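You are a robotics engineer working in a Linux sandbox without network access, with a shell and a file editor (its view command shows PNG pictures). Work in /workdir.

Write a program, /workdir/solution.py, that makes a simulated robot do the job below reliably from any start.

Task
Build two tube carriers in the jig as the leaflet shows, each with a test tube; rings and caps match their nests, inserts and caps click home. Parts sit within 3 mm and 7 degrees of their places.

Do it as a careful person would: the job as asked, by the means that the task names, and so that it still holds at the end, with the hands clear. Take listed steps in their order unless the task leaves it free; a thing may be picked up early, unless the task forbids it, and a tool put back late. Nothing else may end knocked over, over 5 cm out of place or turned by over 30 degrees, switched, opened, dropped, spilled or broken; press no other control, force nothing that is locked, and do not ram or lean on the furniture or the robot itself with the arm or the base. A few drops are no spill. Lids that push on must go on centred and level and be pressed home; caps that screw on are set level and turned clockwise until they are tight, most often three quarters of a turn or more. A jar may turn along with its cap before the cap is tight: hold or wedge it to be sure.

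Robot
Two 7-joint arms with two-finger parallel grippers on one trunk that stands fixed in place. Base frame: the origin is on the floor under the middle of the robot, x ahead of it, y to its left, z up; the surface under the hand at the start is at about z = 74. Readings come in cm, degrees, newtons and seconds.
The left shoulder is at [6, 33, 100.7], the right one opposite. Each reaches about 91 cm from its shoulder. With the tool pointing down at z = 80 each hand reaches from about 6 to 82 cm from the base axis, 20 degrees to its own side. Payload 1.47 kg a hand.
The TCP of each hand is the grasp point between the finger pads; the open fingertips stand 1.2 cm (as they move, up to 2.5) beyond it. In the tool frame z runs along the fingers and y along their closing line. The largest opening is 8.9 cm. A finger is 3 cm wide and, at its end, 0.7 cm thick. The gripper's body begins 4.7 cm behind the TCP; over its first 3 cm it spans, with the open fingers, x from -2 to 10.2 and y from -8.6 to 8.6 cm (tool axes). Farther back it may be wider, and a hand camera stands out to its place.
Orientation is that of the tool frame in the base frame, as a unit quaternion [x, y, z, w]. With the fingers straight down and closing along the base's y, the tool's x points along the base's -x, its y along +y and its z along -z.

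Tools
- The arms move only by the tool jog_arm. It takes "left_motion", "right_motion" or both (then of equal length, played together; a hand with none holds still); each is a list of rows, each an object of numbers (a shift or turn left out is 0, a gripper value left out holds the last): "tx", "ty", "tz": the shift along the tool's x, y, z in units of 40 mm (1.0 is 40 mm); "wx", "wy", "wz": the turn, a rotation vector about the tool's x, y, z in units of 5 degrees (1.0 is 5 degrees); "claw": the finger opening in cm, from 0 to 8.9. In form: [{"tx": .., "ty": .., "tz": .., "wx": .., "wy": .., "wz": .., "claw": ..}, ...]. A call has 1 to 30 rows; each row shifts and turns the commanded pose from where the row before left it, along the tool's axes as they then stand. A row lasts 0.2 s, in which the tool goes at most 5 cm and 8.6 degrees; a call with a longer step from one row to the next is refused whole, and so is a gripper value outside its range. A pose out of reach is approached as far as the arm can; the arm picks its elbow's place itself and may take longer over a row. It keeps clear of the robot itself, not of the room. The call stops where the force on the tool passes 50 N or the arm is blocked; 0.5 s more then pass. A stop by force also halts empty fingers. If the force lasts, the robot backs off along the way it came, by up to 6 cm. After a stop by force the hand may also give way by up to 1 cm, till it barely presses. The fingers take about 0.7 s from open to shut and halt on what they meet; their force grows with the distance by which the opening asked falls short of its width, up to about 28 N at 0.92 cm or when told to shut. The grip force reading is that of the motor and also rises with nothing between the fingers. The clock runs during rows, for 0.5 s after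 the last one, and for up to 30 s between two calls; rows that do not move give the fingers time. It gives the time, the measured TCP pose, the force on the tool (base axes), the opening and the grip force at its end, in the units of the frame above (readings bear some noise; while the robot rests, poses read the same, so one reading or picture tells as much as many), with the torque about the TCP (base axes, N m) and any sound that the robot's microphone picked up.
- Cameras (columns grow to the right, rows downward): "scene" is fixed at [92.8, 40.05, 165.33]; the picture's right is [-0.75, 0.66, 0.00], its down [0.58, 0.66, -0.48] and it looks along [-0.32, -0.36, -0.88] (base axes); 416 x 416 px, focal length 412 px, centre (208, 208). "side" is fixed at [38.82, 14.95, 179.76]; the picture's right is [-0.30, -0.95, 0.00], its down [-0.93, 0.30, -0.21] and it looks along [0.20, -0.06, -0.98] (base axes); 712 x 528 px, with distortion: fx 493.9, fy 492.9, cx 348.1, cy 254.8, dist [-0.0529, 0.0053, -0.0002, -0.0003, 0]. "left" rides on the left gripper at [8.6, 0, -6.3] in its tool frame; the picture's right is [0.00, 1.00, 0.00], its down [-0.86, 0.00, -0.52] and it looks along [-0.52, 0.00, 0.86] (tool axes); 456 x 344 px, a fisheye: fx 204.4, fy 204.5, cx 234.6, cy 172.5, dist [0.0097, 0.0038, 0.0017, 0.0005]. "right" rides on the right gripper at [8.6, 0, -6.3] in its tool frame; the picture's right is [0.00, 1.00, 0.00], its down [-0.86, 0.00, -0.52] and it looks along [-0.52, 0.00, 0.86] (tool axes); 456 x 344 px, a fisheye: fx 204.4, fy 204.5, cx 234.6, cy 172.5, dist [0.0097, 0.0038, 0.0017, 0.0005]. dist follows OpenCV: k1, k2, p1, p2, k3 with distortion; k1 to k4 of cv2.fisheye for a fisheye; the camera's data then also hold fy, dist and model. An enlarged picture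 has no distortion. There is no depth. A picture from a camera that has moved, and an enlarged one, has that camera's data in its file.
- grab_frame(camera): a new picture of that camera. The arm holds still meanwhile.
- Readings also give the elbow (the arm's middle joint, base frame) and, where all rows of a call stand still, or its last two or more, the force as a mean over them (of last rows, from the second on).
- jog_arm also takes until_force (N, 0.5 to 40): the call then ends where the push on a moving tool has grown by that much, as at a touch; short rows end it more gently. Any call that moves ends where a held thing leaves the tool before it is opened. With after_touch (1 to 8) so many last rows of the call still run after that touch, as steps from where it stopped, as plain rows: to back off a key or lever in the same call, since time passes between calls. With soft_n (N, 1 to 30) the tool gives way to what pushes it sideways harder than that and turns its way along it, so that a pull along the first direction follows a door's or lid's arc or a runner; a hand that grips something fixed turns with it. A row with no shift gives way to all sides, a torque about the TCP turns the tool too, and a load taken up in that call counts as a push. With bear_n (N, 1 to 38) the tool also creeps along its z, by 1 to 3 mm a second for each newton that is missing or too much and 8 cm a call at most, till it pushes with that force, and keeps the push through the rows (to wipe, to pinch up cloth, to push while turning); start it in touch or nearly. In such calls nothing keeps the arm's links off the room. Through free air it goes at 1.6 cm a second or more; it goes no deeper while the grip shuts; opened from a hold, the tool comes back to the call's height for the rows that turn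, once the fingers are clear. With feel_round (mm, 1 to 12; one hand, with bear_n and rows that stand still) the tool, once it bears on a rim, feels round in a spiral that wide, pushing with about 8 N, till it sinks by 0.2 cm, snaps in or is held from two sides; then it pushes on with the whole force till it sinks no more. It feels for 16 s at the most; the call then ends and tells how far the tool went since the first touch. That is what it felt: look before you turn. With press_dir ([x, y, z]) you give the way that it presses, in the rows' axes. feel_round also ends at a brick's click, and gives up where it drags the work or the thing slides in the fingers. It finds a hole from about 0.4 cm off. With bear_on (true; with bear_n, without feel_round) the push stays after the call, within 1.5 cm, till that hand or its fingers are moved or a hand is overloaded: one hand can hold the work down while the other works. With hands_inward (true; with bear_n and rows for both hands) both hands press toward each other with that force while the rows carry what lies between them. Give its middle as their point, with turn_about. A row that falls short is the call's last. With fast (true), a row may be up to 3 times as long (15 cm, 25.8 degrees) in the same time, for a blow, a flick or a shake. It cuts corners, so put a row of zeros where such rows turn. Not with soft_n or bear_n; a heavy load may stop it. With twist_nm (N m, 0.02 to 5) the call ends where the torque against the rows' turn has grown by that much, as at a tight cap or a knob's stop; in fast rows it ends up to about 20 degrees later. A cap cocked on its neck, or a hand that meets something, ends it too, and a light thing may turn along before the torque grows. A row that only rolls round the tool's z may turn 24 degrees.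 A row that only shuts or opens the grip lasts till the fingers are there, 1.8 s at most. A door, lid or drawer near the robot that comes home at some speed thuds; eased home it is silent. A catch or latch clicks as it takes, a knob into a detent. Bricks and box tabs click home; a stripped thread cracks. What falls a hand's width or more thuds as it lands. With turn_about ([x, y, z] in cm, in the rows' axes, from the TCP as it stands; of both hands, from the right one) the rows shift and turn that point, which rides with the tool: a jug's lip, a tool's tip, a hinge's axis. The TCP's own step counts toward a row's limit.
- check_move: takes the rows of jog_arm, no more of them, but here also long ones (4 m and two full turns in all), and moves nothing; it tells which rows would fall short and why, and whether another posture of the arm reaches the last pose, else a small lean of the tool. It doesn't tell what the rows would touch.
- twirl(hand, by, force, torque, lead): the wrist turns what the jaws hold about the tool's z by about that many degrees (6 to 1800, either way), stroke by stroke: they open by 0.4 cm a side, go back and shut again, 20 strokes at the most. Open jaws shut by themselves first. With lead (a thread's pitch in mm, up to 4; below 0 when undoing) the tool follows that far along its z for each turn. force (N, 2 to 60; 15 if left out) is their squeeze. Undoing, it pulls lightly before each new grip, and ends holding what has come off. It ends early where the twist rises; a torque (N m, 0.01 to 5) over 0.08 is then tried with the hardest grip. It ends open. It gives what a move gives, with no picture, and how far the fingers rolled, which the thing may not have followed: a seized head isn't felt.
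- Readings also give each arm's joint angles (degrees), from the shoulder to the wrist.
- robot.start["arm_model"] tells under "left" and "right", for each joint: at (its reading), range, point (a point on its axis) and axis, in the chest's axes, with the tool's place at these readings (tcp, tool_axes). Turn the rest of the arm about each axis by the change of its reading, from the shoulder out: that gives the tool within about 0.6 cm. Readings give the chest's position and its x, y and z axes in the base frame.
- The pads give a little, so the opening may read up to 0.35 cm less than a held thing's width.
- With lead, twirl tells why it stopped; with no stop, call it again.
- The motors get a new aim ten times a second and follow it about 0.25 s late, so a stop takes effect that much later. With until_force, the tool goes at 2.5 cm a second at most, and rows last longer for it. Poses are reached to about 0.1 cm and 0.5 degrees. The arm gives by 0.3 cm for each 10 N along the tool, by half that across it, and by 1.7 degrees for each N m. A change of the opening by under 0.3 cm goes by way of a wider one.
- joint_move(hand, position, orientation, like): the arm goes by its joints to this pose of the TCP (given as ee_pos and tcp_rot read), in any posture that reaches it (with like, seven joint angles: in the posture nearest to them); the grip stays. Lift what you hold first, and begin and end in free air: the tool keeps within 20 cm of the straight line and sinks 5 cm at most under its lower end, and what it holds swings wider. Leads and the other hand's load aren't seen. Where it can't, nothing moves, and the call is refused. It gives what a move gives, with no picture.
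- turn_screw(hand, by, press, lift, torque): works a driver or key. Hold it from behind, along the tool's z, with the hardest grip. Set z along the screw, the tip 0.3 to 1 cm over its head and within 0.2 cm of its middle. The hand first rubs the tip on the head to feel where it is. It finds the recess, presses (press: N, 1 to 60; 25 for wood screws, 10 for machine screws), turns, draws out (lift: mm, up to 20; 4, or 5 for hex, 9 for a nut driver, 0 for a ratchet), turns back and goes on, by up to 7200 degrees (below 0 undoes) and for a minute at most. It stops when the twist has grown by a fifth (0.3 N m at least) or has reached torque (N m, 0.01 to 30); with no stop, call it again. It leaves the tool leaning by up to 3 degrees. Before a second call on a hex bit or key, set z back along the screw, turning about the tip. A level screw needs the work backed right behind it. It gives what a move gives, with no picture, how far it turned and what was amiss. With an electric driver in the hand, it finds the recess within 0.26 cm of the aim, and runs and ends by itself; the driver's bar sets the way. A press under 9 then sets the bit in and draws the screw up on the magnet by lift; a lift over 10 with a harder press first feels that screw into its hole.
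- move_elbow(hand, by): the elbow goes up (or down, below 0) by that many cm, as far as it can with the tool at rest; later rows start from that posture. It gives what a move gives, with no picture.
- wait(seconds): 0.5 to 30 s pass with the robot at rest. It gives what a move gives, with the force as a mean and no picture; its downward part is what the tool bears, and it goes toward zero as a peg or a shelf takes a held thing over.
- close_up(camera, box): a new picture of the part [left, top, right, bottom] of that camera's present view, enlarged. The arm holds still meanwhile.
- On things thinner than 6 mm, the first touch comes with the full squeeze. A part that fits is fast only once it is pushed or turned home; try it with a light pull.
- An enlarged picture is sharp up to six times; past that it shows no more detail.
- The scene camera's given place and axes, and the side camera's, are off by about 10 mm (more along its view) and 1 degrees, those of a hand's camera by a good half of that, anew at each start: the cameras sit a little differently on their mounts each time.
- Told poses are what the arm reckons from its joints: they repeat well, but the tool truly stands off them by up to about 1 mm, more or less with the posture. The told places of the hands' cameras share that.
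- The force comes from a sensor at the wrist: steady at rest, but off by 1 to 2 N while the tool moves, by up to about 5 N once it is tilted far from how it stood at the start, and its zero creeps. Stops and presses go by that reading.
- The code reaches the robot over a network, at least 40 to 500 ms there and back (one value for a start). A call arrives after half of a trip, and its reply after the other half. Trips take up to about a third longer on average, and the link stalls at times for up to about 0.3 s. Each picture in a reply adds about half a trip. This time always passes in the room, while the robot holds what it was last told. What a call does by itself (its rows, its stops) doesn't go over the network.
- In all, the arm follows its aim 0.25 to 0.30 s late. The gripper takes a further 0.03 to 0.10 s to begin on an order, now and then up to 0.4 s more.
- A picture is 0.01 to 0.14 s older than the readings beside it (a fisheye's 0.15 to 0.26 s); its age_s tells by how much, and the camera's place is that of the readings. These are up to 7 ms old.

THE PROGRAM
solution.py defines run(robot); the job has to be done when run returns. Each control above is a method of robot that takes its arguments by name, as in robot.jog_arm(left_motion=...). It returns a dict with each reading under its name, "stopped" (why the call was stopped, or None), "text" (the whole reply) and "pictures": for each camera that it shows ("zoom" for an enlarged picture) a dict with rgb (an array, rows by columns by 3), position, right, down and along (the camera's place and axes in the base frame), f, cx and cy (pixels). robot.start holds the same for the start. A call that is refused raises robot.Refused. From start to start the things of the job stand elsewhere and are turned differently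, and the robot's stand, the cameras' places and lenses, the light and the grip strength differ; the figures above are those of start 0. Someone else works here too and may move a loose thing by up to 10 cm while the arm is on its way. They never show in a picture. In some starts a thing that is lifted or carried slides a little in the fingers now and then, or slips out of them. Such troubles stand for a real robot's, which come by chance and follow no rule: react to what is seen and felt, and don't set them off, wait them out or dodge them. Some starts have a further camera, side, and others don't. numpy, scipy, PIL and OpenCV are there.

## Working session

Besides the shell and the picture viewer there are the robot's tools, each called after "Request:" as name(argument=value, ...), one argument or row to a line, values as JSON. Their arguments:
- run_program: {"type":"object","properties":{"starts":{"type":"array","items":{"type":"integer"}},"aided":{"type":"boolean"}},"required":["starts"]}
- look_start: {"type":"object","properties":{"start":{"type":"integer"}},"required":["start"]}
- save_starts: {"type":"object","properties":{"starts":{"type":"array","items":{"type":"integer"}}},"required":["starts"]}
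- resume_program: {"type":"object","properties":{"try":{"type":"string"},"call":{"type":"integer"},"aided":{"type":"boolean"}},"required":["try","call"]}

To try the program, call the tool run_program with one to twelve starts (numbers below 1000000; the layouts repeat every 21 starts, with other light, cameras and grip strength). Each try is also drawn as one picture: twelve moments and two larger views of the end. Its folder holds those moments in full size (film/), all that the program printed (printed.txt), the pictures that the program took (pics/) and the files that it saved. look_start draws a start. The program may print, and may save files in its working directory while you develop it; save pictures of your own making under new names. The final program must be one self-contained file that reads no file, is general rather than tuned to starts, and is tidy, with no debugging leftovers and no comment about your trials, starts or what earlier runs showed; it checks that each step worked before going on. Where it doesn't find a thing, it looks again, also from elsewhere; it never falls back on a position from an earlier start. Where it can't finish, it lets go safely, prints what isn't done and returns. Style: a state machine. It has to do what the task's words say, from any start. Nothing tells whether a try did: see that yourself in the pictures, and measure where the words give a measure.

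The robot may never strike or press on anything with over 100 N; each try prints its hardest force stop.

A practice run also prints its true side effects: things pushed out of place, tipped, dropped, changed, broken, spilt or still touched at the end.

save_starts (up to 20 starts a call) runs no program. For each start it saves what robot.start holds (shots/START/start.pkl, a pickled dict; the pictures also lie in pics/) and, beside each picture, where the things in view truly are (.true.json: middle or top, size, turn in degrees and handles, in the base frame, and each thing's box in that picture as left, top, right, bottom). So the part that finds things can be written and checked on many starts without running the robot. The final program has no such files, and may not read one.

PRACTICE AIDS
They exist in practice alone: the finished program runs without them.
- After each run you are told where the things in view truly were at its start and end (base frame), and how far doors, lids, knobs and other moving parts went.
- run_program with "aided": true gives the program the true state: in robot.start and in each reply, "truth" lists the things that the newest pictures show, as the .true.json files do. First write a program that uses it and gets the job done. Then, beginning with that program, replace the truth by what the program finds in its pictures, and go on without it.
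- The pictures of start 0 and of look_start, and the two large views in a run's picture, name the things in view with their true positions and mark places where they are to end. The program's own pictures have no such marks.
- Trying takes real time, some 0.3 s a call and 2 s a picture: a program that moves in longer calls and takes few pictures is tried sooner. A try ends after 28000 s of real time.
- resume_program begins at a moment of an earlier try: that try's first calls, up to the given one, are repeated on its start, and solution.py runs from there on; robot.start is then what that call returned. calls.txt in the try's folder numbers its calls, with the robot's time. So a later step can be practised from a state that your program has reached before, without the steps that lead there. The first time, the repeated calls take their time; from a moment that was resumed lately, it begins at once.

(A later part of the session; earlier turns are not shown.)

```bash
cd /workdir && cat src/70_builder*
```

```text
# ---------------------------------------------------------------- the job

SEARCH_ORDER = ("insert", "marker ring", "cap", "body", "foot", "ballast ring", "tube")
# Survey stops: the cameras' x, the left one's y, the right one's y, and the stretch of x that they picture.
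TILES = ((38, 42, -14, 30, 64), (58, 42, -14, 59, 94), (58, 14, -42, 59, 94), (38, 14, -42, 30, 64))
# Views of the jig that calibrate a camera: the wrist's twist, the tool's tilt and the distance.
CALIBRATION_VIEWS = ((0, -20, 28), (-75, 0, 21), (0, -31, 20), (75, 0, 21))
HOVER = 4.0


class State(Enum):
    SURVEY = auto()       # picture the whole bench
    CALIBRATE = auto()    # measure the hand cameras' mounts against the nests
    SEARCH = auto()       # find the parts that are not accounted for
    CHOOSE = auto()       # pick the next step of the leaflet and plan its trip
    INSPECT = auto()      # look at the part from just above
    GRASP = auto()
    CARRY = auto()
    ALIGN = auto()        # measure the held part against what it fits onto
    SEAT = auto()
    SET_DOWN = auto()     # put the part on the table, to take it in a better way
    CHECK = auto()        # see that the released part sits in its place
    PRESS = auto()        # push home a part that is in its place but has not clicked
    STRAIGHTEN = auto()   # stand up a tube that leans in its insert
    LOOK_ROUND = auto()   # picture the place where a part went missing
    REVIEW = auto()       # see where the jig is and that all that was put in is still there
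    FINISH = auto()
    DONE = auto()


class Builder:
    """The state machine. Each state is the method of its name, which returns the next state."""

    def __init__(self, robot):
        self.link, self.bench = Link(robot), Bench()
        self.hands = [Hand(self.link, "left"), Hand(self.link, "right")]
        self.hand = self.hands[0]
        self.views, self.calibrated, self.surveys, self.looks = [], False, 0, []
        self.part = self.kind = self.nest = self.plan = self.held = self.aim = self.lost_at = None
        self.attempts, self.visits, self.misses = Counter(), Counter(), []
        self.reviewed, self.in_doubt, self.felt_home, self.trouble = False, False, False, None

    def run(self):
        state = State.SURVEY
        while state is not State.DONE:
            self.visits[state] += 1
            try:
                state = getattr(self, state.name.lower())()
            except self.link.robot.Refused as refusal:
                state = State.DONE if state is State.FINISH else self.give_up(f"the robot refused a call: {refusal}")

    def give_up(self, trouble):
        self.trouble = trouble
        return State.FINISH

    # ------------------------------------------------------------ moving about

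    def travel(self, goal, opening=None):
        """Takes the working hand to the goal: high over everything when it is empty, low when it holds a part."""
        hand = self.hand
        boxes = boxes_for(hand.opening, max(hand.opening, opening or 0), self.held)
        near = apart(hand.point, goal.point) < 5
        headroom = 1.8 if self.held or near else 9.0
        hand.play(hand.rows(path(hand, self.bench, goal, boxes, headroom), opening) + [{}])
        return hand.is_at(goal)

    def park(self):
        hand = self.hand
        if not hand.is_at(hand.rest) and not self.travel(hand.rest):
            hand.shift(max(TABLE + 20 - hand.point[2], 0) * UP)
            hand.take_posture(hand.rest, hand.posture(hand.rest, 0))

    def work_with(self, hand, *goals):
        """Makes this the working hand, with the other one out of its way and its own joints ready for the goals."""
        self.hand = self.hands[hand is self.hands[0]]
        self.park()
        self.hand = hand
        goals = [goal.moved(3 * UP) for goal in goals]
        if hand.strain(hand.joints, [hand.pose, *goals]) > 95:
            self.park()
            postures = [hand.posture(hand.rest, roll) for roll in (0, -15, 15, -30, 30, -45, 45)]
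            hand.take_posture(hand.rest, min(postures, key=lambda joints: max(hand.strain(joints, [hand.rest, *goals]), 70)))

    def look_at(self, place, radius, twist=0, tilt=-12, distance=21):
        """A picture round the place from above, or None if no hand gets there."""
        for hand in sorted(self.hands, key=lambda h: apart(h.shoulder, place) - 8 * (h is self.hand)):
            pose = viewpoint(hand, self.bench, place, twist, tilt, distance)
            if pose:
                self.work_with(hand, pose)
                self.travel(pose, 8.9)
                return hand.look(np.vstack([circle(radius, 0, 1.0) + place, place + 5 * UP]))
        return None

    def look_close(self, *solids, margin=0.9):
        points = np.vstack([solid.skin() for solid in solids])
        return self.hand.look(np.vstack([points + margin * way for way in (*np.eye(3)[:2], *-np.eye(3)[:2])]))

    # ------------------------------------------------------------ finding things

    def survey(self):
        if self.surveys >= 4:
            return self.give_up("the jig was not found" if not self.bench.nests else "a part was not found")
        offset = np.array([0, (0, 4, -4, 2)[self.surveys], self.surveys])
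        self.surveys += 1
        for self.hand in self.hands if self.views else []:
            self.park()
            self.hand.take_posture(self.hand.rest, self.hand.posture(self.hand.rest, 0))
        self.views = []
        for x, *ys, near, far in TILES:
            goals = [Pose(np.array([x - 4.1, y, TABLE + 27]) + offset, 180, -31) for y in ys]
            self.link.play({hand.side: hand.rows(hand.route(hand.pose, goal), 8.9) for hand, goal in zip(self.hands, goals)})
            for hand, goal in zip(self.hands, goals):
                corners = itertools.product(np.linspace(near, far, 3), goal.point[1] + np.array([-18, 0, 18]), [TABLE])
                self.views.append(hand.look(list(corners)))
        if self.calibrated:
            return State.SEARCH
        for hand in self.hands:
            pixels = [view.rgb.reshape(-1, 3) for view in self.views if view.camera is hand.camera]
            hand.camera.table_colour = np.median(np.vstack(pixels), axis=0)
        self.bench.nests = []
        self.bench.chart(self.views)
        self.bench.nests = find_nests(self.views, self.bench)
        return State.CALIBRATE if self.bench.nests else State.SURVEY

    def calibrate(self):
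        nests = self.bench.nests
        for hand in self.hands:
            poses = [viewpoint(hand, self.bench, self.bench.jig.origin + JIG_TOP * UP, *view) for view in CALIBRATION_VIEWS]
            poses, sightings, misfit = [pose for pose in poses if pose], [], np.inf
            self.work_with(hand, *poses)
            for pose in poses:
                if self.travel(pose):
                    reach, depths = (1.2, (-0.4, 0, 0.4)) if sightings else (3.0, np.arange(-2.4, 2.5, 0.6))
                    view = self.look_close(*(nest.solid for nest in nests), margin=reach)
                    fits = [locate(view, nest.solid, nest.colour, reach, [0.5, 0.5, 0.8, 1, 1, 0], depths=depths) for nest in nests]
                    sightings += [(view, nest, fit) for nest, fit in zip(nests, fits) if fit.quality > SURE]
                    misfit = fit_mount(hand.camera, sightings, nests)
            if len(sightings) < 5 or misfit > 2.5:
                return State.SURVEY
        for view in self.views:
            view.correct(view.camera.mount)
        self.bench.chart(self.views)
        self.bench.holders = find_holders(self.views, self.bench)
        self.calibrated, self.surveys = True, 1
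        return State.SEARCH

    def missing(self):
        """The kinds and colours of the parts that are not accounted for."""
        parts = self.bench.loose + [part for nest in self.bench.nests for part in nest.parts.values()]
        wanted = Counter((name, KINDS[name].colour_for(nest.colour)) for name in SEARCH_ORDER for nest in self.bench.nests)
        return wanted - Counter((part.kind.name, part.colour) for part in parts)

    def search(self):
        doubts = self.scan(lambda kind: [None])
        if self.surveys != 1:
            doubts += self.scan(toppled_poses) + self.hunches()
        self.resolve(doubts)
        return State.SURVEY if self.missing() and self.surveys < 2 else State.CHOOSE

    def scan(self, postures):
        """Adopts the missing parts that the views clearly show upright, and lists (quality, name, colour, place) for the doubtful ones."""
        doubts = []
        for name, colour in self.missing():
            for poses in postures(KINDS[name]):
                for fit in search(self.views, self.bench, KINDS[name].shape, colour, poses, known=self.bench.solids()):
                    if fit.quality > SURE and poses is None and not self.bench.jig.covers(fit.solid.middle):
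                        self.adopt(name, colour, fit.solid)
                    elif fit.quality > POSSIBLE / (1 + (self.surveys > 2)):
                        doubts.append((fit.quality, name, colour, fit.solid.middle))
        return doubts

    def hunches(self):
        """Places worth a close look although the views show nothing there: where a part went missing, and the nests."""
        bench, places = self.bench, []
        if self.lost_at is not None:
            places = [np.array([*self.lost_at[:2], bench.floor(self.lost_at) + 1])]
            if bench.jig.covers(self.lost_at, 4) or self.surveys > 1:
                places += [nest.solid.at(1) for nest in bench.nests]
        return [(SURE - 0.01 * apart(place, self.lost_at), *part, place) for part in self.missing() for place in places]

    def adopt(self, name, colour, solid):
        if self.missing()[name, colour] and not any(overlap(solid.shape, solid.middle, part.solid, 1.0) for part in self.bench.loose):
            self.bench.loose.append(Part(KINDS[name], colour, solid))

    def resolve(self, doubts):
        """Takes a closer look at the most promising places, as long as such parts are missing."""
        def earlier_looks(name, place, first=0):
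            return sum(name == other and apart(place, there) < 2 for other, there in self.looks[first:])

        first, budget, finds = len(self.looks), Counter(), []
        for _, name, colour, place in sorted(doubts, key=lambda doubt: 0.15 * earlier_looks(doubt[1], doubt[3]) - doubt[0]):
            taken = any(overlap(KINDS[name].shape, place, part.solid, 1.2) for part in self.bench.loose)
            if self.missing()[name, colour] and budget[name, colour] < 4 and not taken and not earlier_looks(name, place, first):
                view = self.look_at(place, 6.0, twist=(0, -60, 60, 110, -110)[earlier_looks(name, place) % 5], tilt=-4)
                budget[name, colour] += 1
                self.looks.append((name, place))
                fit = view and identify(view, self.bench, KINDS[name], colour, place)
                if fit and fit.quality > SURE:
                    self.adopt(name, colour, fit.solid)
                elif fit and fit.quality > LIKELY:
                    finds.append((fit, name, colour))
        for fit, name, colour in sorted(finds, key=lambda find: -find[0].quality):
            self.adopt(name, colour, fit.solid)

    def lose(self, place):
        """Gives up the belief about where the part is."""
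        if self.part in self.bench.loose:
            self.bench.loose.remove(self.part)
        self.held, self.lost_at, self.surveys = None, np.array([*place[:2], TABLE]), 0
        return State.LOOK_ROUND

    def look_round(self):
        views = [self.look_at(self.lost_at, 15, twist, -28, 29) for twist in (0, 70)]
        self.views = [view for view in views if view]
        return State.SEARCH

    # ------------------------------------------------------------ fetching a part

    def steps_left(self):
        return [(kind, nest) for kind in KINDS.values() for nest in self.bench.nests if kind.name not in nest.parts]

    def choose(self):
        bench, steps = self.bench, self.steps_left()
        self.visits.clear()
        if self.in_doubt or not (steps or self.reviewed):
            return State.REVIEW
        if not steps:
            return State.FINISH
        kind = steps[0][0]
        self.attempts[kind.name] += 1
        if self.attempts[kind.name] > 20:
            return self.give_up(f"a {kind.name} could not be put in")
        jobs = [(part, nest) for other, nest in steps for part in bench.loose
                if other is kind is part.kind and part.colour == kind.colour_for(nest.colour)]
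        if not jobs:
            return State.SURVEY
        on_jig = [(part, nest) for part, nest in jobs if bench.jig.covers(part.solid.middle)]
        neighbours = [(other, None) for other in bench.loose if any(0 < apart(other.solid.middle, part.solid.middle) < 7 for part, _ in jobs)]
        for some in (on_jig, jobs, neighbours):
            self.plan = None
            for part, nest in some:
                self.plan = plan_trip(self.hands, bench, part, nest, self.plan)
            if self.plan:
                self.part, self.kind, self.nest = self.plan.part, self.plan.part.kind, self.plan.nest
                return State.INSPECT
        return self.give_up(f"no hand can take the {jobs[0][0]}")

    def inspect(self):
        plan, part, expected = self.plan, self.part, self.part.solid
        self.work_with(plan.hand, plan.grasp, plan.put)
        if not self.travel(plan.grasp.moved(HOVER * UP), plan.opening):
            part.tried.append(plan.grasp)
            return State.CHOOSE
        resting = expected.skin()[:, 2].min() < self.bench.floor(expected.middle) + 0.05
        upright = resting and expected.axis[2] > 0.999
        view = self.look_close(expected, margin=1.3)
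        spread = [0.3, 0.3, 0.02 if resting else 0.3, *([0, 0, 0] if upright else [4, 4, 8])]
        fit = locate(view, expected, part.colour, 1.1, spread, self.bench.blockers(expected.middle, part))
        if fit.quality * plainness(view, part.kind, fit.solid) < (SURE if upright else 0.66):
            other = identify(view, self.bench, part.kind, part.colour, expected.middle, part)
            fit = max(fit, other, key=lambda one: evidence(view, part.kind, one))
        if fit.quality < (LIKELY if apart(fit.solid.middle, expected.middle) < 0.8 else SURE):
            return self.lose(expected.middle)
        part.solid = solid = fit.solid
        axis = solid.axis * (np.sign(solid.axis @ expected.axis) if part.kind.symmetric else 1)
        if np.linalg.norm(solid.middle - expected.middle) > 0.8 or angle_between(axis, expected.axis) > 8:
            return State.CHOOSE
        plan.grasp = plan.grasp.moved(solid.middle - expected.middle)
        return State.GRASP

    def grasp(self):
        hand, plan, part = self.hand, self.plan, self.part
        hand.shift(plan.grasp.point - hand.point + 2.6 * UP)
        hand.shift(plan.grasp.point - hand.point, step=0.5, until_force=6)
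        if hand.point[2] < plan.grasp.point[2] + 0.25:
            hand.grip(0)
            if self.holding() and hand.opening < plan.pinch.width + 0.3:
                self.held = into_tool(part.solid, hand.point, hand.axes)
                if plan.pinch.square:
                    self.held = centred(self.held.shape, self.held.middle * [1, 0, 1], unit(self.held.axis * [1, 0, 1]))
                self.bench.loose.remove(part)
                part.tried, part.margin, self.misses, self.looks = [], 0.0, [], []
                self.link.sounds.clear()
                return State.CARRY
            hand.grip(plan.opening)
        else:
            part.margin += 0.15
        part.tried.append(plan.grasp)
        hand.shift(HOVER * UP)
        return State.CHOOSE if len(part.tried) % 4 else self.lose(part.solid.middle)

    def in_hand(self):
        return out_of_tool(self.held, self.hand.point, self.hand.axes)

    def holding(self):
        return self.hand.opening > self.plan.pinch.width - 0.45

    def dropped(self):
        """The part has left the fingers. Over its nest it may have fallen into its place."""
        place, self.felt_home = self.in_hand().middle, False
        self.let_go(2.0)
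        return State.CHECK if self.plan.to_nest and apart(place, self.nest.solid.base) < 2 else self.lose(place)

    def carry(self):
        put = put_pose(self.held, self.plan.place, self.plan.put.heading, self.plan.put.tilt)
        goal = put.moved(1.5 * UP)
        if self.plan.to_nest:
            goal = hover_pose(self.hand, self.bench, self.held, put, self.nest.guide(self.kind).solid, self.kind.entry + 1.2)
        for _ in range(3):
            arrived = self.travel(goal)
            if not self.holding():
                return self.dropped()
            if arrived:
                return State.ALIGN if self.plan.to_nest else State.SET_DOWN
            self.work_with(self.hand, goal)
        return self.give_up(f"the way with the {self.part} is blocked")

    def redirect(self, to_nest):
        """Plans anew where to put the held part: in its nest, if that is asked and can be done, or else on the table."""
        hand, plan, kind, tilt = self.hand, self.plan, self.kind, upright_tilt(self.kind, self.held)
        options = [(self.nest.seat(kind).base, tilt, self.nest)] if to_nest else []
        spot = free_place(self.hands, self.bench, self.in_hand())
        options += [(spot, other, None) for other in (tilt, tilt + kind.tipping, tilt - kind.tipping, hand.pose.tilt, 0)]
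        for place, tilt, nest in options:
            _, put = best_put(hand, self.bench, self.part, self.held, plan.pinch.width, place, tilt, nest, self.misses)
            if put:
                plan.place, plan.put, plan.to_nest = place, put, nest is not None
                return State.CARRY
        return self.give_up(f"there is no room to put the {self.part} down")

    def lower_and_let_go(self):
        """Puts the held part on the surface under it and gives the pose in which it should come to rest."""
        floor = self.bench.floor(self.in_hand().middle)
        self.hand.shift((floor - self.in_hand().skin()[:, 2].min() - 0.6) * UP, step=0.2, until_force=3)
        solid = self.in_hand()
        self.let_go()
        return come_to_rest(self.kind, solid, floor)

    def set_down(self):
        self.part.solid = self.lower_and_let_go()
        self.bench.loose.append(self.part)
        return State.CHOOSE

    def let_go(self, lift=HOVER):
        self.hand.grip(self.plan.pinch.width + RELEASE)
        self.held = None
        self.hand.shift(lift * UP)

    # ------------------------------------------------------------ putting it in

    def align(self):
        hand, kind, guide = self.hand, self.kind, self.nest.guide(self.kind)
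        view = self.look_close(self.in_hand(), guide.solid)
        held = locate_held(view, hand, self.in_hand(), self.part.colour)
        if held.quality < LIKELY:
            return self.redirect(to_nest=False)
        self.held = into_tool(held.solid, hand.point, hand.axes)
        blockers = [held.solid] + self.bench.blockers(guide.solid.middle, guide)
        lean = 2.0 if kind.guide == "tube" else 0.2
        target = locate(view, guide.solid, guide.colour, 0.7, [0.2, 0.2, 0.02, lean, lean, 0], blockers)
        if target.quality < FAIR or self.visits[State.ALIGN] > 4:
            self.in_doubt = True
            return self.redirect(to_nest=False)
        if abs(upright_tilt(kind, self.held) - hand.pose.tilt) > 3:
            return self.redirect(to_nest=True)
        self.aim = target.solid.at(self.nest.seat(kind).base[2] + kind.entry - target.solid.base[2])
        return State.SEAT

    def underside(self):
        solid = self.in_hand()
        return solid.middle - solid.axis * np.sign(solid.axis[2]) * solid.shape.height / 2

    def gap(self):
        """How far the held part is above its seat."""
        return self.underside()[2] - self.nest.seat(self.kind).base[2]

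    def sink(self, force):
        self.hand.shift(-max(self.gap() + 0.03 * force + 0.4, 0.3) * UP, step=0.2, until_force=force)

    def clicked(self):
        return [sound for sound in self.link.sounds if sound in ("snap", "click", "pop")][-1:] not in ([], ["pop"])

    def seat(self):
        hand, kind, way = self.hand, self.kind, self.aim - self.underside()
        if hand.shift(way * [1, 1, 0], (way[2] + 0.4) * UP, step=0.5, until_force=10) and self.holding():
            hand.shift((self.aim - self.underside()) * [1, 1, 0] - 0.1 * UP)
            if self.holding():
                self.sink(7)
        if self.holding() and kind.play < self.gap() < kind.entry + 0.25 and not self.clicked():
            hand.play([{}] * 3, bear_n=10, feel_round=3, press_dir=(-UP @ hand.axes).tolist())
            self.sink(7)
        if not self.holding():
            return self.dropped()
        self.felt_home = self.clicked() or self.gap() < kind.play + 0.1
        if self.felt_home or kind.clicks and self.gap() < 0.5:
            self.let_go()
            return State.CHECK
        self.misses.append(hand.pose.heading)
        hand.shift(max(kind.entry + 1.0 - self.gap(), 0.7) * UP, step=0.5)
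        return self.redirect(to_nest=True) if self.holding() else self.dropped()

    def check(self):
        kind, seat = self.kind, self.nest.seat(self.kind)
        view = self.look_close(seat)
        spread = [0.2, 0.2, 0.05 if self.felt_home else 0.3, 2, 2, 0]
        fit = locate(view, seat, self.part.colour, 0.6, spread, self.bench.blockers(seat.middle))
        placed = fit.quality > LIKELY and is_placed(kind, fit.solid, seat)
        if not placed and not (kind.clicks and self.clicked() and fit.quality > FAIR):
            self.in_doubt = True
            return self.lose(seat.middle)
        self.part.solid = fit.solid
        if kind.clicks and not self.clicked() and self.visits[State.PRESS] < 2:
            return State.PRESS
        if kind.sways and angle_between(fit.solid.axis, UP) > 2.5 and self.visits[State.STRAIGHTEN] < 3:
            return State.STRAIGHTEN
        self.part.solid, self.nest.parts[kind.name], self.reviewed = seat, self.part, False
        return State.CHOOSE

    def press(self):
        hand, shape = self.hand, self.kind.shape
        opening = max(2 * shape.radius - 1.6, 0)
        pose = grip_pose(self.part.solid.at(shape.height), 0, hand.pose.heading, 0, opening)
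        self.travel(pose.moved(2 * UP), opening)
        hand.shift(pose.point - hand.point + 0.6 * UP)
        hand.shift(-1.8 * UP, step=0.2, until_force=5 + 4 * self.visits[State.PRESS])
        hand.shift(2 * UP)
        self.let_go(2.5)
        return State.CHECK

    def straighten(self):
        hand, kind, solid = self.hand, self.kind, self.part.solid
        point, seat = solid.at(kind.grip), self.nest.seat(kind).at(kind.grip)
        pose = grip_pose(np.array([*point[:2], seat[2]]), kind.depth, hand.pose.heading, hand.pose.tilt, kind.width, 0)
        hand.shift((pose.point - hand.point) * [1, 1, 0])
        hand.shift(pose.point - hand.point, step=0.5, until_force=4)
        hand.grip(0)
        hand.shift((seat - point) * [1, 1, 0], step=0.1)
        self.let_go()
        return State.CHECK

    def review(self):
        bench, self.in_doubt, self.reviewed = self.bench, False, True
        views = [view for twist in (-45, 45) if (view := self.look_at(bench.jig.origin + 4 * UP, 8, twist, -4, 23))]
        if not all(sighted(views, bench, nest) for nest in bench.nests):
            views = [view for twist in (0, 70) if (view := self.look_at(bench.jig.origin, 18, twist, -28, 33))]
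            nests = find_nests(views, bench)
            if not nests:
                return self.give_up("the jig was not found")
            for nest, found in zip(bench.nests, nests):
                nest.shift(found.solid.base - nest.solid.base)
        for nest in bench.nests:
            for part in reversed(list(nest.parts.values())):
                if not sighted(views, bench, part):
                    del nest.parts[part.kind.name]
                elif part.kind.name != "marker ring":
                    break
        self.views, self.surveys = views, 0
        return State.SEARCH if self.missing() else State.CHOOSE

    def finish(self):
        if self.held and self.holding():
            if self.bench.jig.covers(self.in_hand().middle, 3):
                spot = free_place(self.hands, self.bench, self.in_hand())
                self.travel(put_pose(self.held, spot + 1.5 * UP, self.hand.pose.heading, self.hand.pose.tilt))
            self.lower_and_let_go()
        for self.hand in self.hands:
            self.park()
        return State.DONE

    def report(self):
        left = [f"{kind.name} in the {nest.colour} nest" for kind, nest in self.steps_left()]
        if self.trouble:
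            print(f"Stopped, since {self.trouble}. Not done: {', '.join(left) or 'the whole job'}.")
        else:
            print("Both carriers are built.")


def run(robot):
    builder = Builder(robot)
    builder.run()
    builder.report()
```

```bash
cd /workdir && cat src/10_head.py src/20_shape.py src/25_parts.py
```

```text
"""Builds two tube carriers in the jig.

Every part is a solid of revolution, so its pose is a point (the middle of its underside) and an axis.
The hand cameras find the parts by fitting such models to the edges in their pictures.
A state machine then fetches the parts in the leaflet's order, seats each one and checks it.
Lengths are in cm, forces in N and angles in degrees.
"""
import itertools
import re
from collections import Counter
from contextlib import suppress
from dataclasses import dataclass, field
from enum import Enum, auto

import cv2
import numpy as np
from scipy.optimize import least_squares
from scipy.spatial.distance import cdist
from scipy.spatial.transform import Rotation

UP = np.array([0.0, 0.0, 1.0])
TABLE = 74.0


def unit(v):
    v = np.asarray(v, float)
    return v / np.maximum(np.linalg.norm(v, axis=-1, keepdims=True), 1e-9)


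def level(heading):
    """The horizontal unit vector with this heading."""
    return np.array([np.cos(np.radians(heading)), np.sin(np.radians(heading)), 0.0])


def heading_of(v):
    return np.degrees(np.arctan2(v[1], v[0]))


def angle_between(a, b):
    return np.degrees(np.arccos(np.clip(unit(a) @ unit(b), -1, 1)))


def apart(a, b):
    """The horizontal distance between two points."""
    return float(np.hypot(*(a - b)[:2]))


def wrap(angle):
    return (angle + 180) % 360 - 180


def frame_about(axis, toward):
    """Columns x, y, z with z along the axis and x as near to `toward` as it can be."""
    x = toward - axis * (toward @ axis)
    if np.linalg.norm(x) < 1e-6:
        x = np.cross(axis, [0.6, 0.8, 0.1])
    x = unit(x)
    return np.column_stack([x, np.cross(axis, x), axis])


# ---------------------------------------------------------------- shapes

def circle(radius, height, spacing):
    turn = np.linspace(0, 2 * np.pi, max(6, int(2 * np.pi * radius / spacing)), endpoint=False)
    return np.column_stack([radius * np.cos(turn), radius * np.sin(turn), np.full(len(turn), height)])


class Shape:
    """A solid of revolution. Its profile lists (radius, height), anticlockwise round the material."""

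    CELL = 0.01

    def __init__(self, profile, opaque=None, round_end=0.0):
        self.profile = np.array(profile, float)
        self.radius, self.height = self.profile.max(0)
        self.round_end = round_end
        self.clear = opaque is not None
        self.opaque = np.array(opaque if self.clear else profile, float)
        section = np.zeros((int(self.height / self.CELL) + 9, int(self.radius / self.CELL) + 9), np.uint8)
        cv2.fillPoly(section, [np.round(self.opaque / self.CELL).astype(np.int32) + [0, 4]], 1)
        section[:4] = 0
        self.section = cv2.erode(section, np.ones((4, 4), np.uint8), borderType=cv2.BORDER_REPLICATE) > 0
        self.core = (np.nonzero(self.section)[0].mean() - 4) * self.CELL
        self.skin = np.vstack([circle(r, z, 0.3) for a, b in zip(self.profile, np.roll(self.profile, -1, 0))
                               if b[1] >= a[1] for r, z in np.linspace(a, b, int(np.linalg.norm(b - a) / 0.4) + 2)])

    def width_at(self, height):
        return 2 * np.hypot(*self.skin[abs(self.skin[:, 2] - height) < 0.3, :2].T).max()

    def hides(self, points, eye):
        """Which lines from the points to the eye pass through the material (all in the shape's frame)."""
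        way = unit(eye - points)
        middle = np.array([0, 0, self.height / 2])
        reach = np.hypot(self.radius, self.height / 2)
        nearest = ((middle - points) * way).sum(1)
        steps = np.maximum(nearest - reach, 0.03)[:, None] + np.arange(0, 2 * reach, 0.05)
        x, y, z = (points[:, None, k] + steps * way[:, None, k] for k in range(3))
        rows = np.clip((z / self.CELL + 4.5).astype(int), 0, self.section.shape[0] - 1)
        columns = np.minimum((np.hypot(x, y) / self.CELL + 0.5).astype(int), self.section.shape[1] - 1)
        return self.section[rows, columns].any(1)

    def edges(self, eye, spacing):
        """Points, tangents and weights of the edges seen from the eye, which lies in the x-z plane."""
        a, b = self.profile, np.roll(self.profile, -1, 0)
        normals = unit(np.column_stack([b[:, 1] - a[:, 1], a[:, 0] - b[:, 0]]))
        found = []
        for i, (r, z) in enumerate(a):
            before, after = normals[i - 1], normals[i]
            if r > 0 and z > self.round_end - 1e-6 and (z > self.round_end or not self.round_end):
                count = max(10, int(2 * np.pi * r / spacing))
                turn = (np.arange(count) + 0.5) * 2 * np.pi / count
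                c, s = np.cos(turn), np.sin(turn)
                facing = [n[0] * (eye[0] * c - r) + n[1] * (eye[2] - z) > 0 for n in (before, after)]
                outer = before[0] * after[1] - before[1] * after[0] > 0
                weight = np.where(facing[0] != facing[1], 1.0 if outer else 0.0, 0.4 * facing[0])
                if self.clear:
                    weight = np.full(count, 1.0 if np.isclose(self.opaque[:, 1], z).any() else 0.4)
                found.append(np.column_stack([r * c, r * s, np.full(count, z), -s, c, 0 * c, weight]))
            length = np.linalg.norm(b[i] - a[i])
            if after[0] > 0.5 and length > 0.25 and eye[0] > 1e-3:
                c = (r - after[1] * (eye[2] - z) / after[0]) / eye[0]
                if abs(c) < 0.98:
                    count = max(1, int(length / spacing))
                    along = a[i] + np.outer((np.arange(count) + 0.5) / count, b[i] - a[i])
                    slope = unit(b[i] - a[i])
                    for s in (np.sqrt(1 - c * c), -np.sqrt(1 - c * c)):
                        rest = np.tile([slope[0] * c, slope[0] * s, slope[1], 1.0], (count, 1))
                        found.append(np.column_stack([along[:, 0] * c, along[:, 0] * s, along[:, 1], rest]))
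        if self.round_end:
            found.append(self._round_outline(eye, spacing))
        found = np.vstack(found)
        found = found[found[:, 6] > 0]
        found = found[~self.hides(found[:, :3], eye)]
        return found[:, :3], found[:, 3:6], found[:, 6]

    def _round_outline(self, eye, spacing):
        r = self.round_end
        middle = np.array([0, 0, r])
        x, y, z = frame_about(unit(eye - middle), UP).T
        sine = r / np.linalg.norm(eye - middle)
        turn = np.arange(0, 2 * np.pi, min(spacing / r, 0.6))[:, None]
        points = middle + r * (sine * z + np.sqrt(1 - sine ** 2) * (np.cos(turn) * x + np.sin(turn) * y))
        outline = np.column_stack([points, np.cos(turn) * y - np.sin(turn) * x, np.full(len(turn), 0.7)])
        return outline[points[:, 2] < r]

    def faces(self, eye, spacing):
        """Points on the opaque surface that the eye sees."""
        found = []
        for a, b in zip(self.opaque, np.roll(self.opaque, -1, 0)):
            length = np.linalg.norm(b - a)
            if length < 0.08 or max(a[0], b[0]) == 0:
                continue
            normal = np.array([b[1] - a[1], a[0] - b[0]]) / length
            count = max(1, int(length / spacing))
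            for r, z in a + np.outer((np.arange(count) + 0.5) / count, b - a):
                points = circle(r, z, spacing)
                outward = points * [normal[0] / r, normal[0] / r, 0] + normal[1] * UP
                found.append(np.column_stack([points, (unit(eye - points) * outward).sum(1)]))
        found = np.vstack(found)
        found = found[~self.hides(found[:, :3], eye)]
        return found[found[:, 3] >= min(0.25, np.percentile(found[:, 3], 75)), :3]


@dataclass
class Solid:
    """A shape at a pose: `base` is the middle of its underside, `axis` points to its top."""

    shape: Shape
    base: np.ndarray
    axis: np.ndarray = field(default_factory=UP.copy)

    def at(self, height):
        return self.base + height * self.axis

    @property
    def middle(self):
        return self.at(self.shape.height / 2)

    def moved(self, shift):
        return Solid(self.shape, self.base + shift, self.axis)

    def turned(self, rotation, pivot):
        return Solid(self.shape, pivot + rotation.apply(self.base - pivot), rotation.apply(self.axis))

    def resting_on(self, height):
        """The solid, raised or lowered so that its lowest point is at this height."""
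        return self.moved((height - self.skin()[:, 2].min()) * UP)

    def skin(self):
        return self.base + self.shape.skin @ frame_about(self.axis, level(0)).T

    def hides(self, points, eye):
        frame = frame_about(self.axis, eye - self.base)
        return self.shape.hides((points - self.base) @ frame, (eye - self.base) @ frame)

    def edges(self, eye, spacing):
        frame = frame_about(self.axis, eye - self.base)
        points, tangents, weights = self.shape.edges((eye - self.base) @ frame, spacing)
        return self.base + points @ frame.T, tangents @ frame.T, weights

    def faces(self, eye, spacing):
        frame = frame_about(self.axis, eye - self.base)
        return self.base + self.shape.faces((eye - self.base) @ frame, spacing) @ frame.T


def centred(shape, middle, axis):
    return Solid(shape, middle - axis * shape.height / 2, axis)


@dataclass
class Block:
    """A box with the corners `low` and `high` in the frame that `origin` and `axes` give."""

    origin: np.ndarray
    axes: np.ndarray
    low: np.ndarray
    high: np.ndarray

    def hides(self, points, eye):
        start, way = (points - self.origin) @ self.axes, (eye - points) @ self.axes + 1e-9
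        one, other = (self.low - start) / way, (self.high - start) / way
        enter, leave = np.minimum(one, other).max(1), np.maximum(one, other).min(1)
        return (enter < leave) & (leave > 0) & (enter < 1)

    def covers(self, point, margin=0.0):
        """Whether a level block lies over or under the point."""
        place = ((point - self.origin) @ self.axes)[:2]
        return bool(np.all((place > self.low[:2] - margin) & (place < self.high[:2] + margin)))

    def top(self, spacing, rim=np.inf):
        """Points on the upper face, up to `rim` from its border."""
        x, y = (np.linspace(a, b, int((b - a) / spacing) + 2) for a, b in zip(self.low[:2], self.high[:2]))
        points = np.array(list(itertools.product(x, y, self.high[2:])))
        inward = np.minimum(points - self.low, self.high - points)[:, :2].min(1)
        return self.origin + points[inward <= rim] @ self.axes.T


def slab(middle, heading, size, height):
    """A level block on the table."""
    half = np.array(size) / 2
    return Block(np.array([*middle[:2], TABLE]), frame_about(UP, level(heading)), np.array([*-half, 0]), np.array([*half, height]))


# ---------------------------------------------------------------- the kit

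TRAY_FLOOR, TRAY_RIM, TRAY_SIZE = 0.4, 1.0, (21.0, 19.0)
JIG_TOP, JIG_SIZE, NEST_GAP = 1.7, (16.0, 8.8), 8.0
NEST = Shape([(1.91, 0), (2.345, 0), (2.345, 0.39), (2.012, 0.39), (1.91, 0.275)])
HOLDER = Shape([(0.74, 0), (0.96, 0), (0.96, 2.4), (0.74, 2.4)])
HOLDER_PLACES = ((-6.8, 3.1), (-6.8, -4.4))     # in the frame of the tray that has them
LEAFLET_LEAN, LEAFLET_LENGTH, LEAFLET_DEPTH = 28.0, 31.0, 19.0


@dataclass(eq=False)
class Kind:
    """One sort of part. Heights count from its underside."""

    name: str
    shape: Shape
    colours: tuple       # the colours that it comes in
    grip: float          # the height at which the pads take it
    depth: float         # how far the fingertips reach below that
    width: float         # its thickness there
    side_grip: float     # the height at which they take it when it lies on its side
    seat: float          # its height over the nest's floor when seated
    entry: float         # how far above the seat it first meets the stack
    guide: str           # the part that it fits onto
    play: float = 0.25   # how far above the seat it may seem to stop when it is home
    clicks: bool = False
    symmetric: bool = False
    wall: float = 0.0    # the thickness of its wall, if it may be taken by that
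    sways: bool = False  # whether it has room to lean when it is seated
    plain_end: int = 0   # 1 if only its top is a plain face, -1 if only its underside is
    relief: float = 0.0  # how much darker than its rim the middle of the other end is at the least

    @property
    def tipping(self):
        """A lean from which it still falls back upright."""
        foot = self.shape.profile[self.shape.profile[:, 1] == 0, 0].max()
        return max(np.degrees(np.arctan2(foot, self.shape.core)) - 8, 0)

    def colour_for(self, nest_colour):
        return nest_colour if nest_colour in self.colours else self.colours[0]


KINDS = {kind.name: kind for kind in [
    Kind("foot", Shape([(0, 0), (1.872, 0), (1.872, 0.3), (1.715, 0.3), (1.715, 0.6), (1.872, 0.6), (1.872, 0.9),
                        (0.6, 0.9), (0.6, 1.58), (0.478, 1.7), (0, 1.7)]),
         ("white",), 1.33, 0.31, 1.2, 0.45, 0.0, 0.4, "nest", play=0.12, plain_end=-1, relief=0.07),
    Kind("ballast ring", Shape([(0.69, 0), (1.2, 0), (1.24, 0.04), (1.24, 0.75), (1.2, 0.79), (0.69, 0.79),
                                (0.638, 0.74), (0.638, 0.05)]),
         ("steel",), 0.45, 0.33, 2.48, 0.4, 0.9, 0.8, "foot", symmetric=True, wall=0.7),
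    Kind("body", Shape([(1.384, 0), (1.634, 0), (1.634, 3.43), (1.484, 3.58), (1.055, 3.58), (0.955, 3.433),
                        (0.955, 0.83), (1.279, 0.83), (1.279, 0.154)]),
         ("white",), 2.6, 0.8, 3.2, 2.9, 0.9, 0.8, "ballast ring"),
    Kind("marker ring", Shape([(1.743, 0), (1.835, 0), (1.877, 0.042), (1.877, 1.056), (1.835, 1.098),
                               (1.743, 1.098), (1.701, 1.056), (1.701, 0.042)]),
         ("yellow", "blue"), 0.6, 0.42, 3.76, 0.55, 0.9, 3.6, "body", symmetric=True),
    Kind("insert", Shape([(0, 0), (0.817, 0), (0.917, 0.147), (0.917, 2.8), (1.334, 2.8), (1.334, 3.43), (1.263, 3.5),
                          (0.855, 3.5), (0.695, 3.265), (0.695, 0.3), (0, 0.3)]),
         ("red",), 3.24, 0.25, 2.65, 3.15, 1.74, 2.75, "body", clicks=True),
    Kind("tube", Shape([(0, 0), (0.45, 0.19), (0.638, 0.638), (0.638, 3.343), (0.638, 5.98), (0.638, 7.5), (0, 7.5)],
                       opaque=[(0.57, 3.343), (0.638, 3.343), (0.638, 5.98), (0.57, 5.98)], round_end=0.638),
         ("white",), 6.75, 0.7, 1.27, 6.7, 2.05, 3.2, "insert", sways=True),
    Kind("cap", Shape([(0.735, 0), (0.846, 0), (0.846, 1.395), (0.705, 1.546), (0, 1.546), (0, 1.42), (0.677, 1.42),
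                       (0.677, 0.1)]),
         ("yellow", "blue"), 0.85, 0.55, 1.68, 0.8, 8.45, 1.1, "tube", clicks=True, sways=True, plain_end=1, relief=0.4),
]}
```

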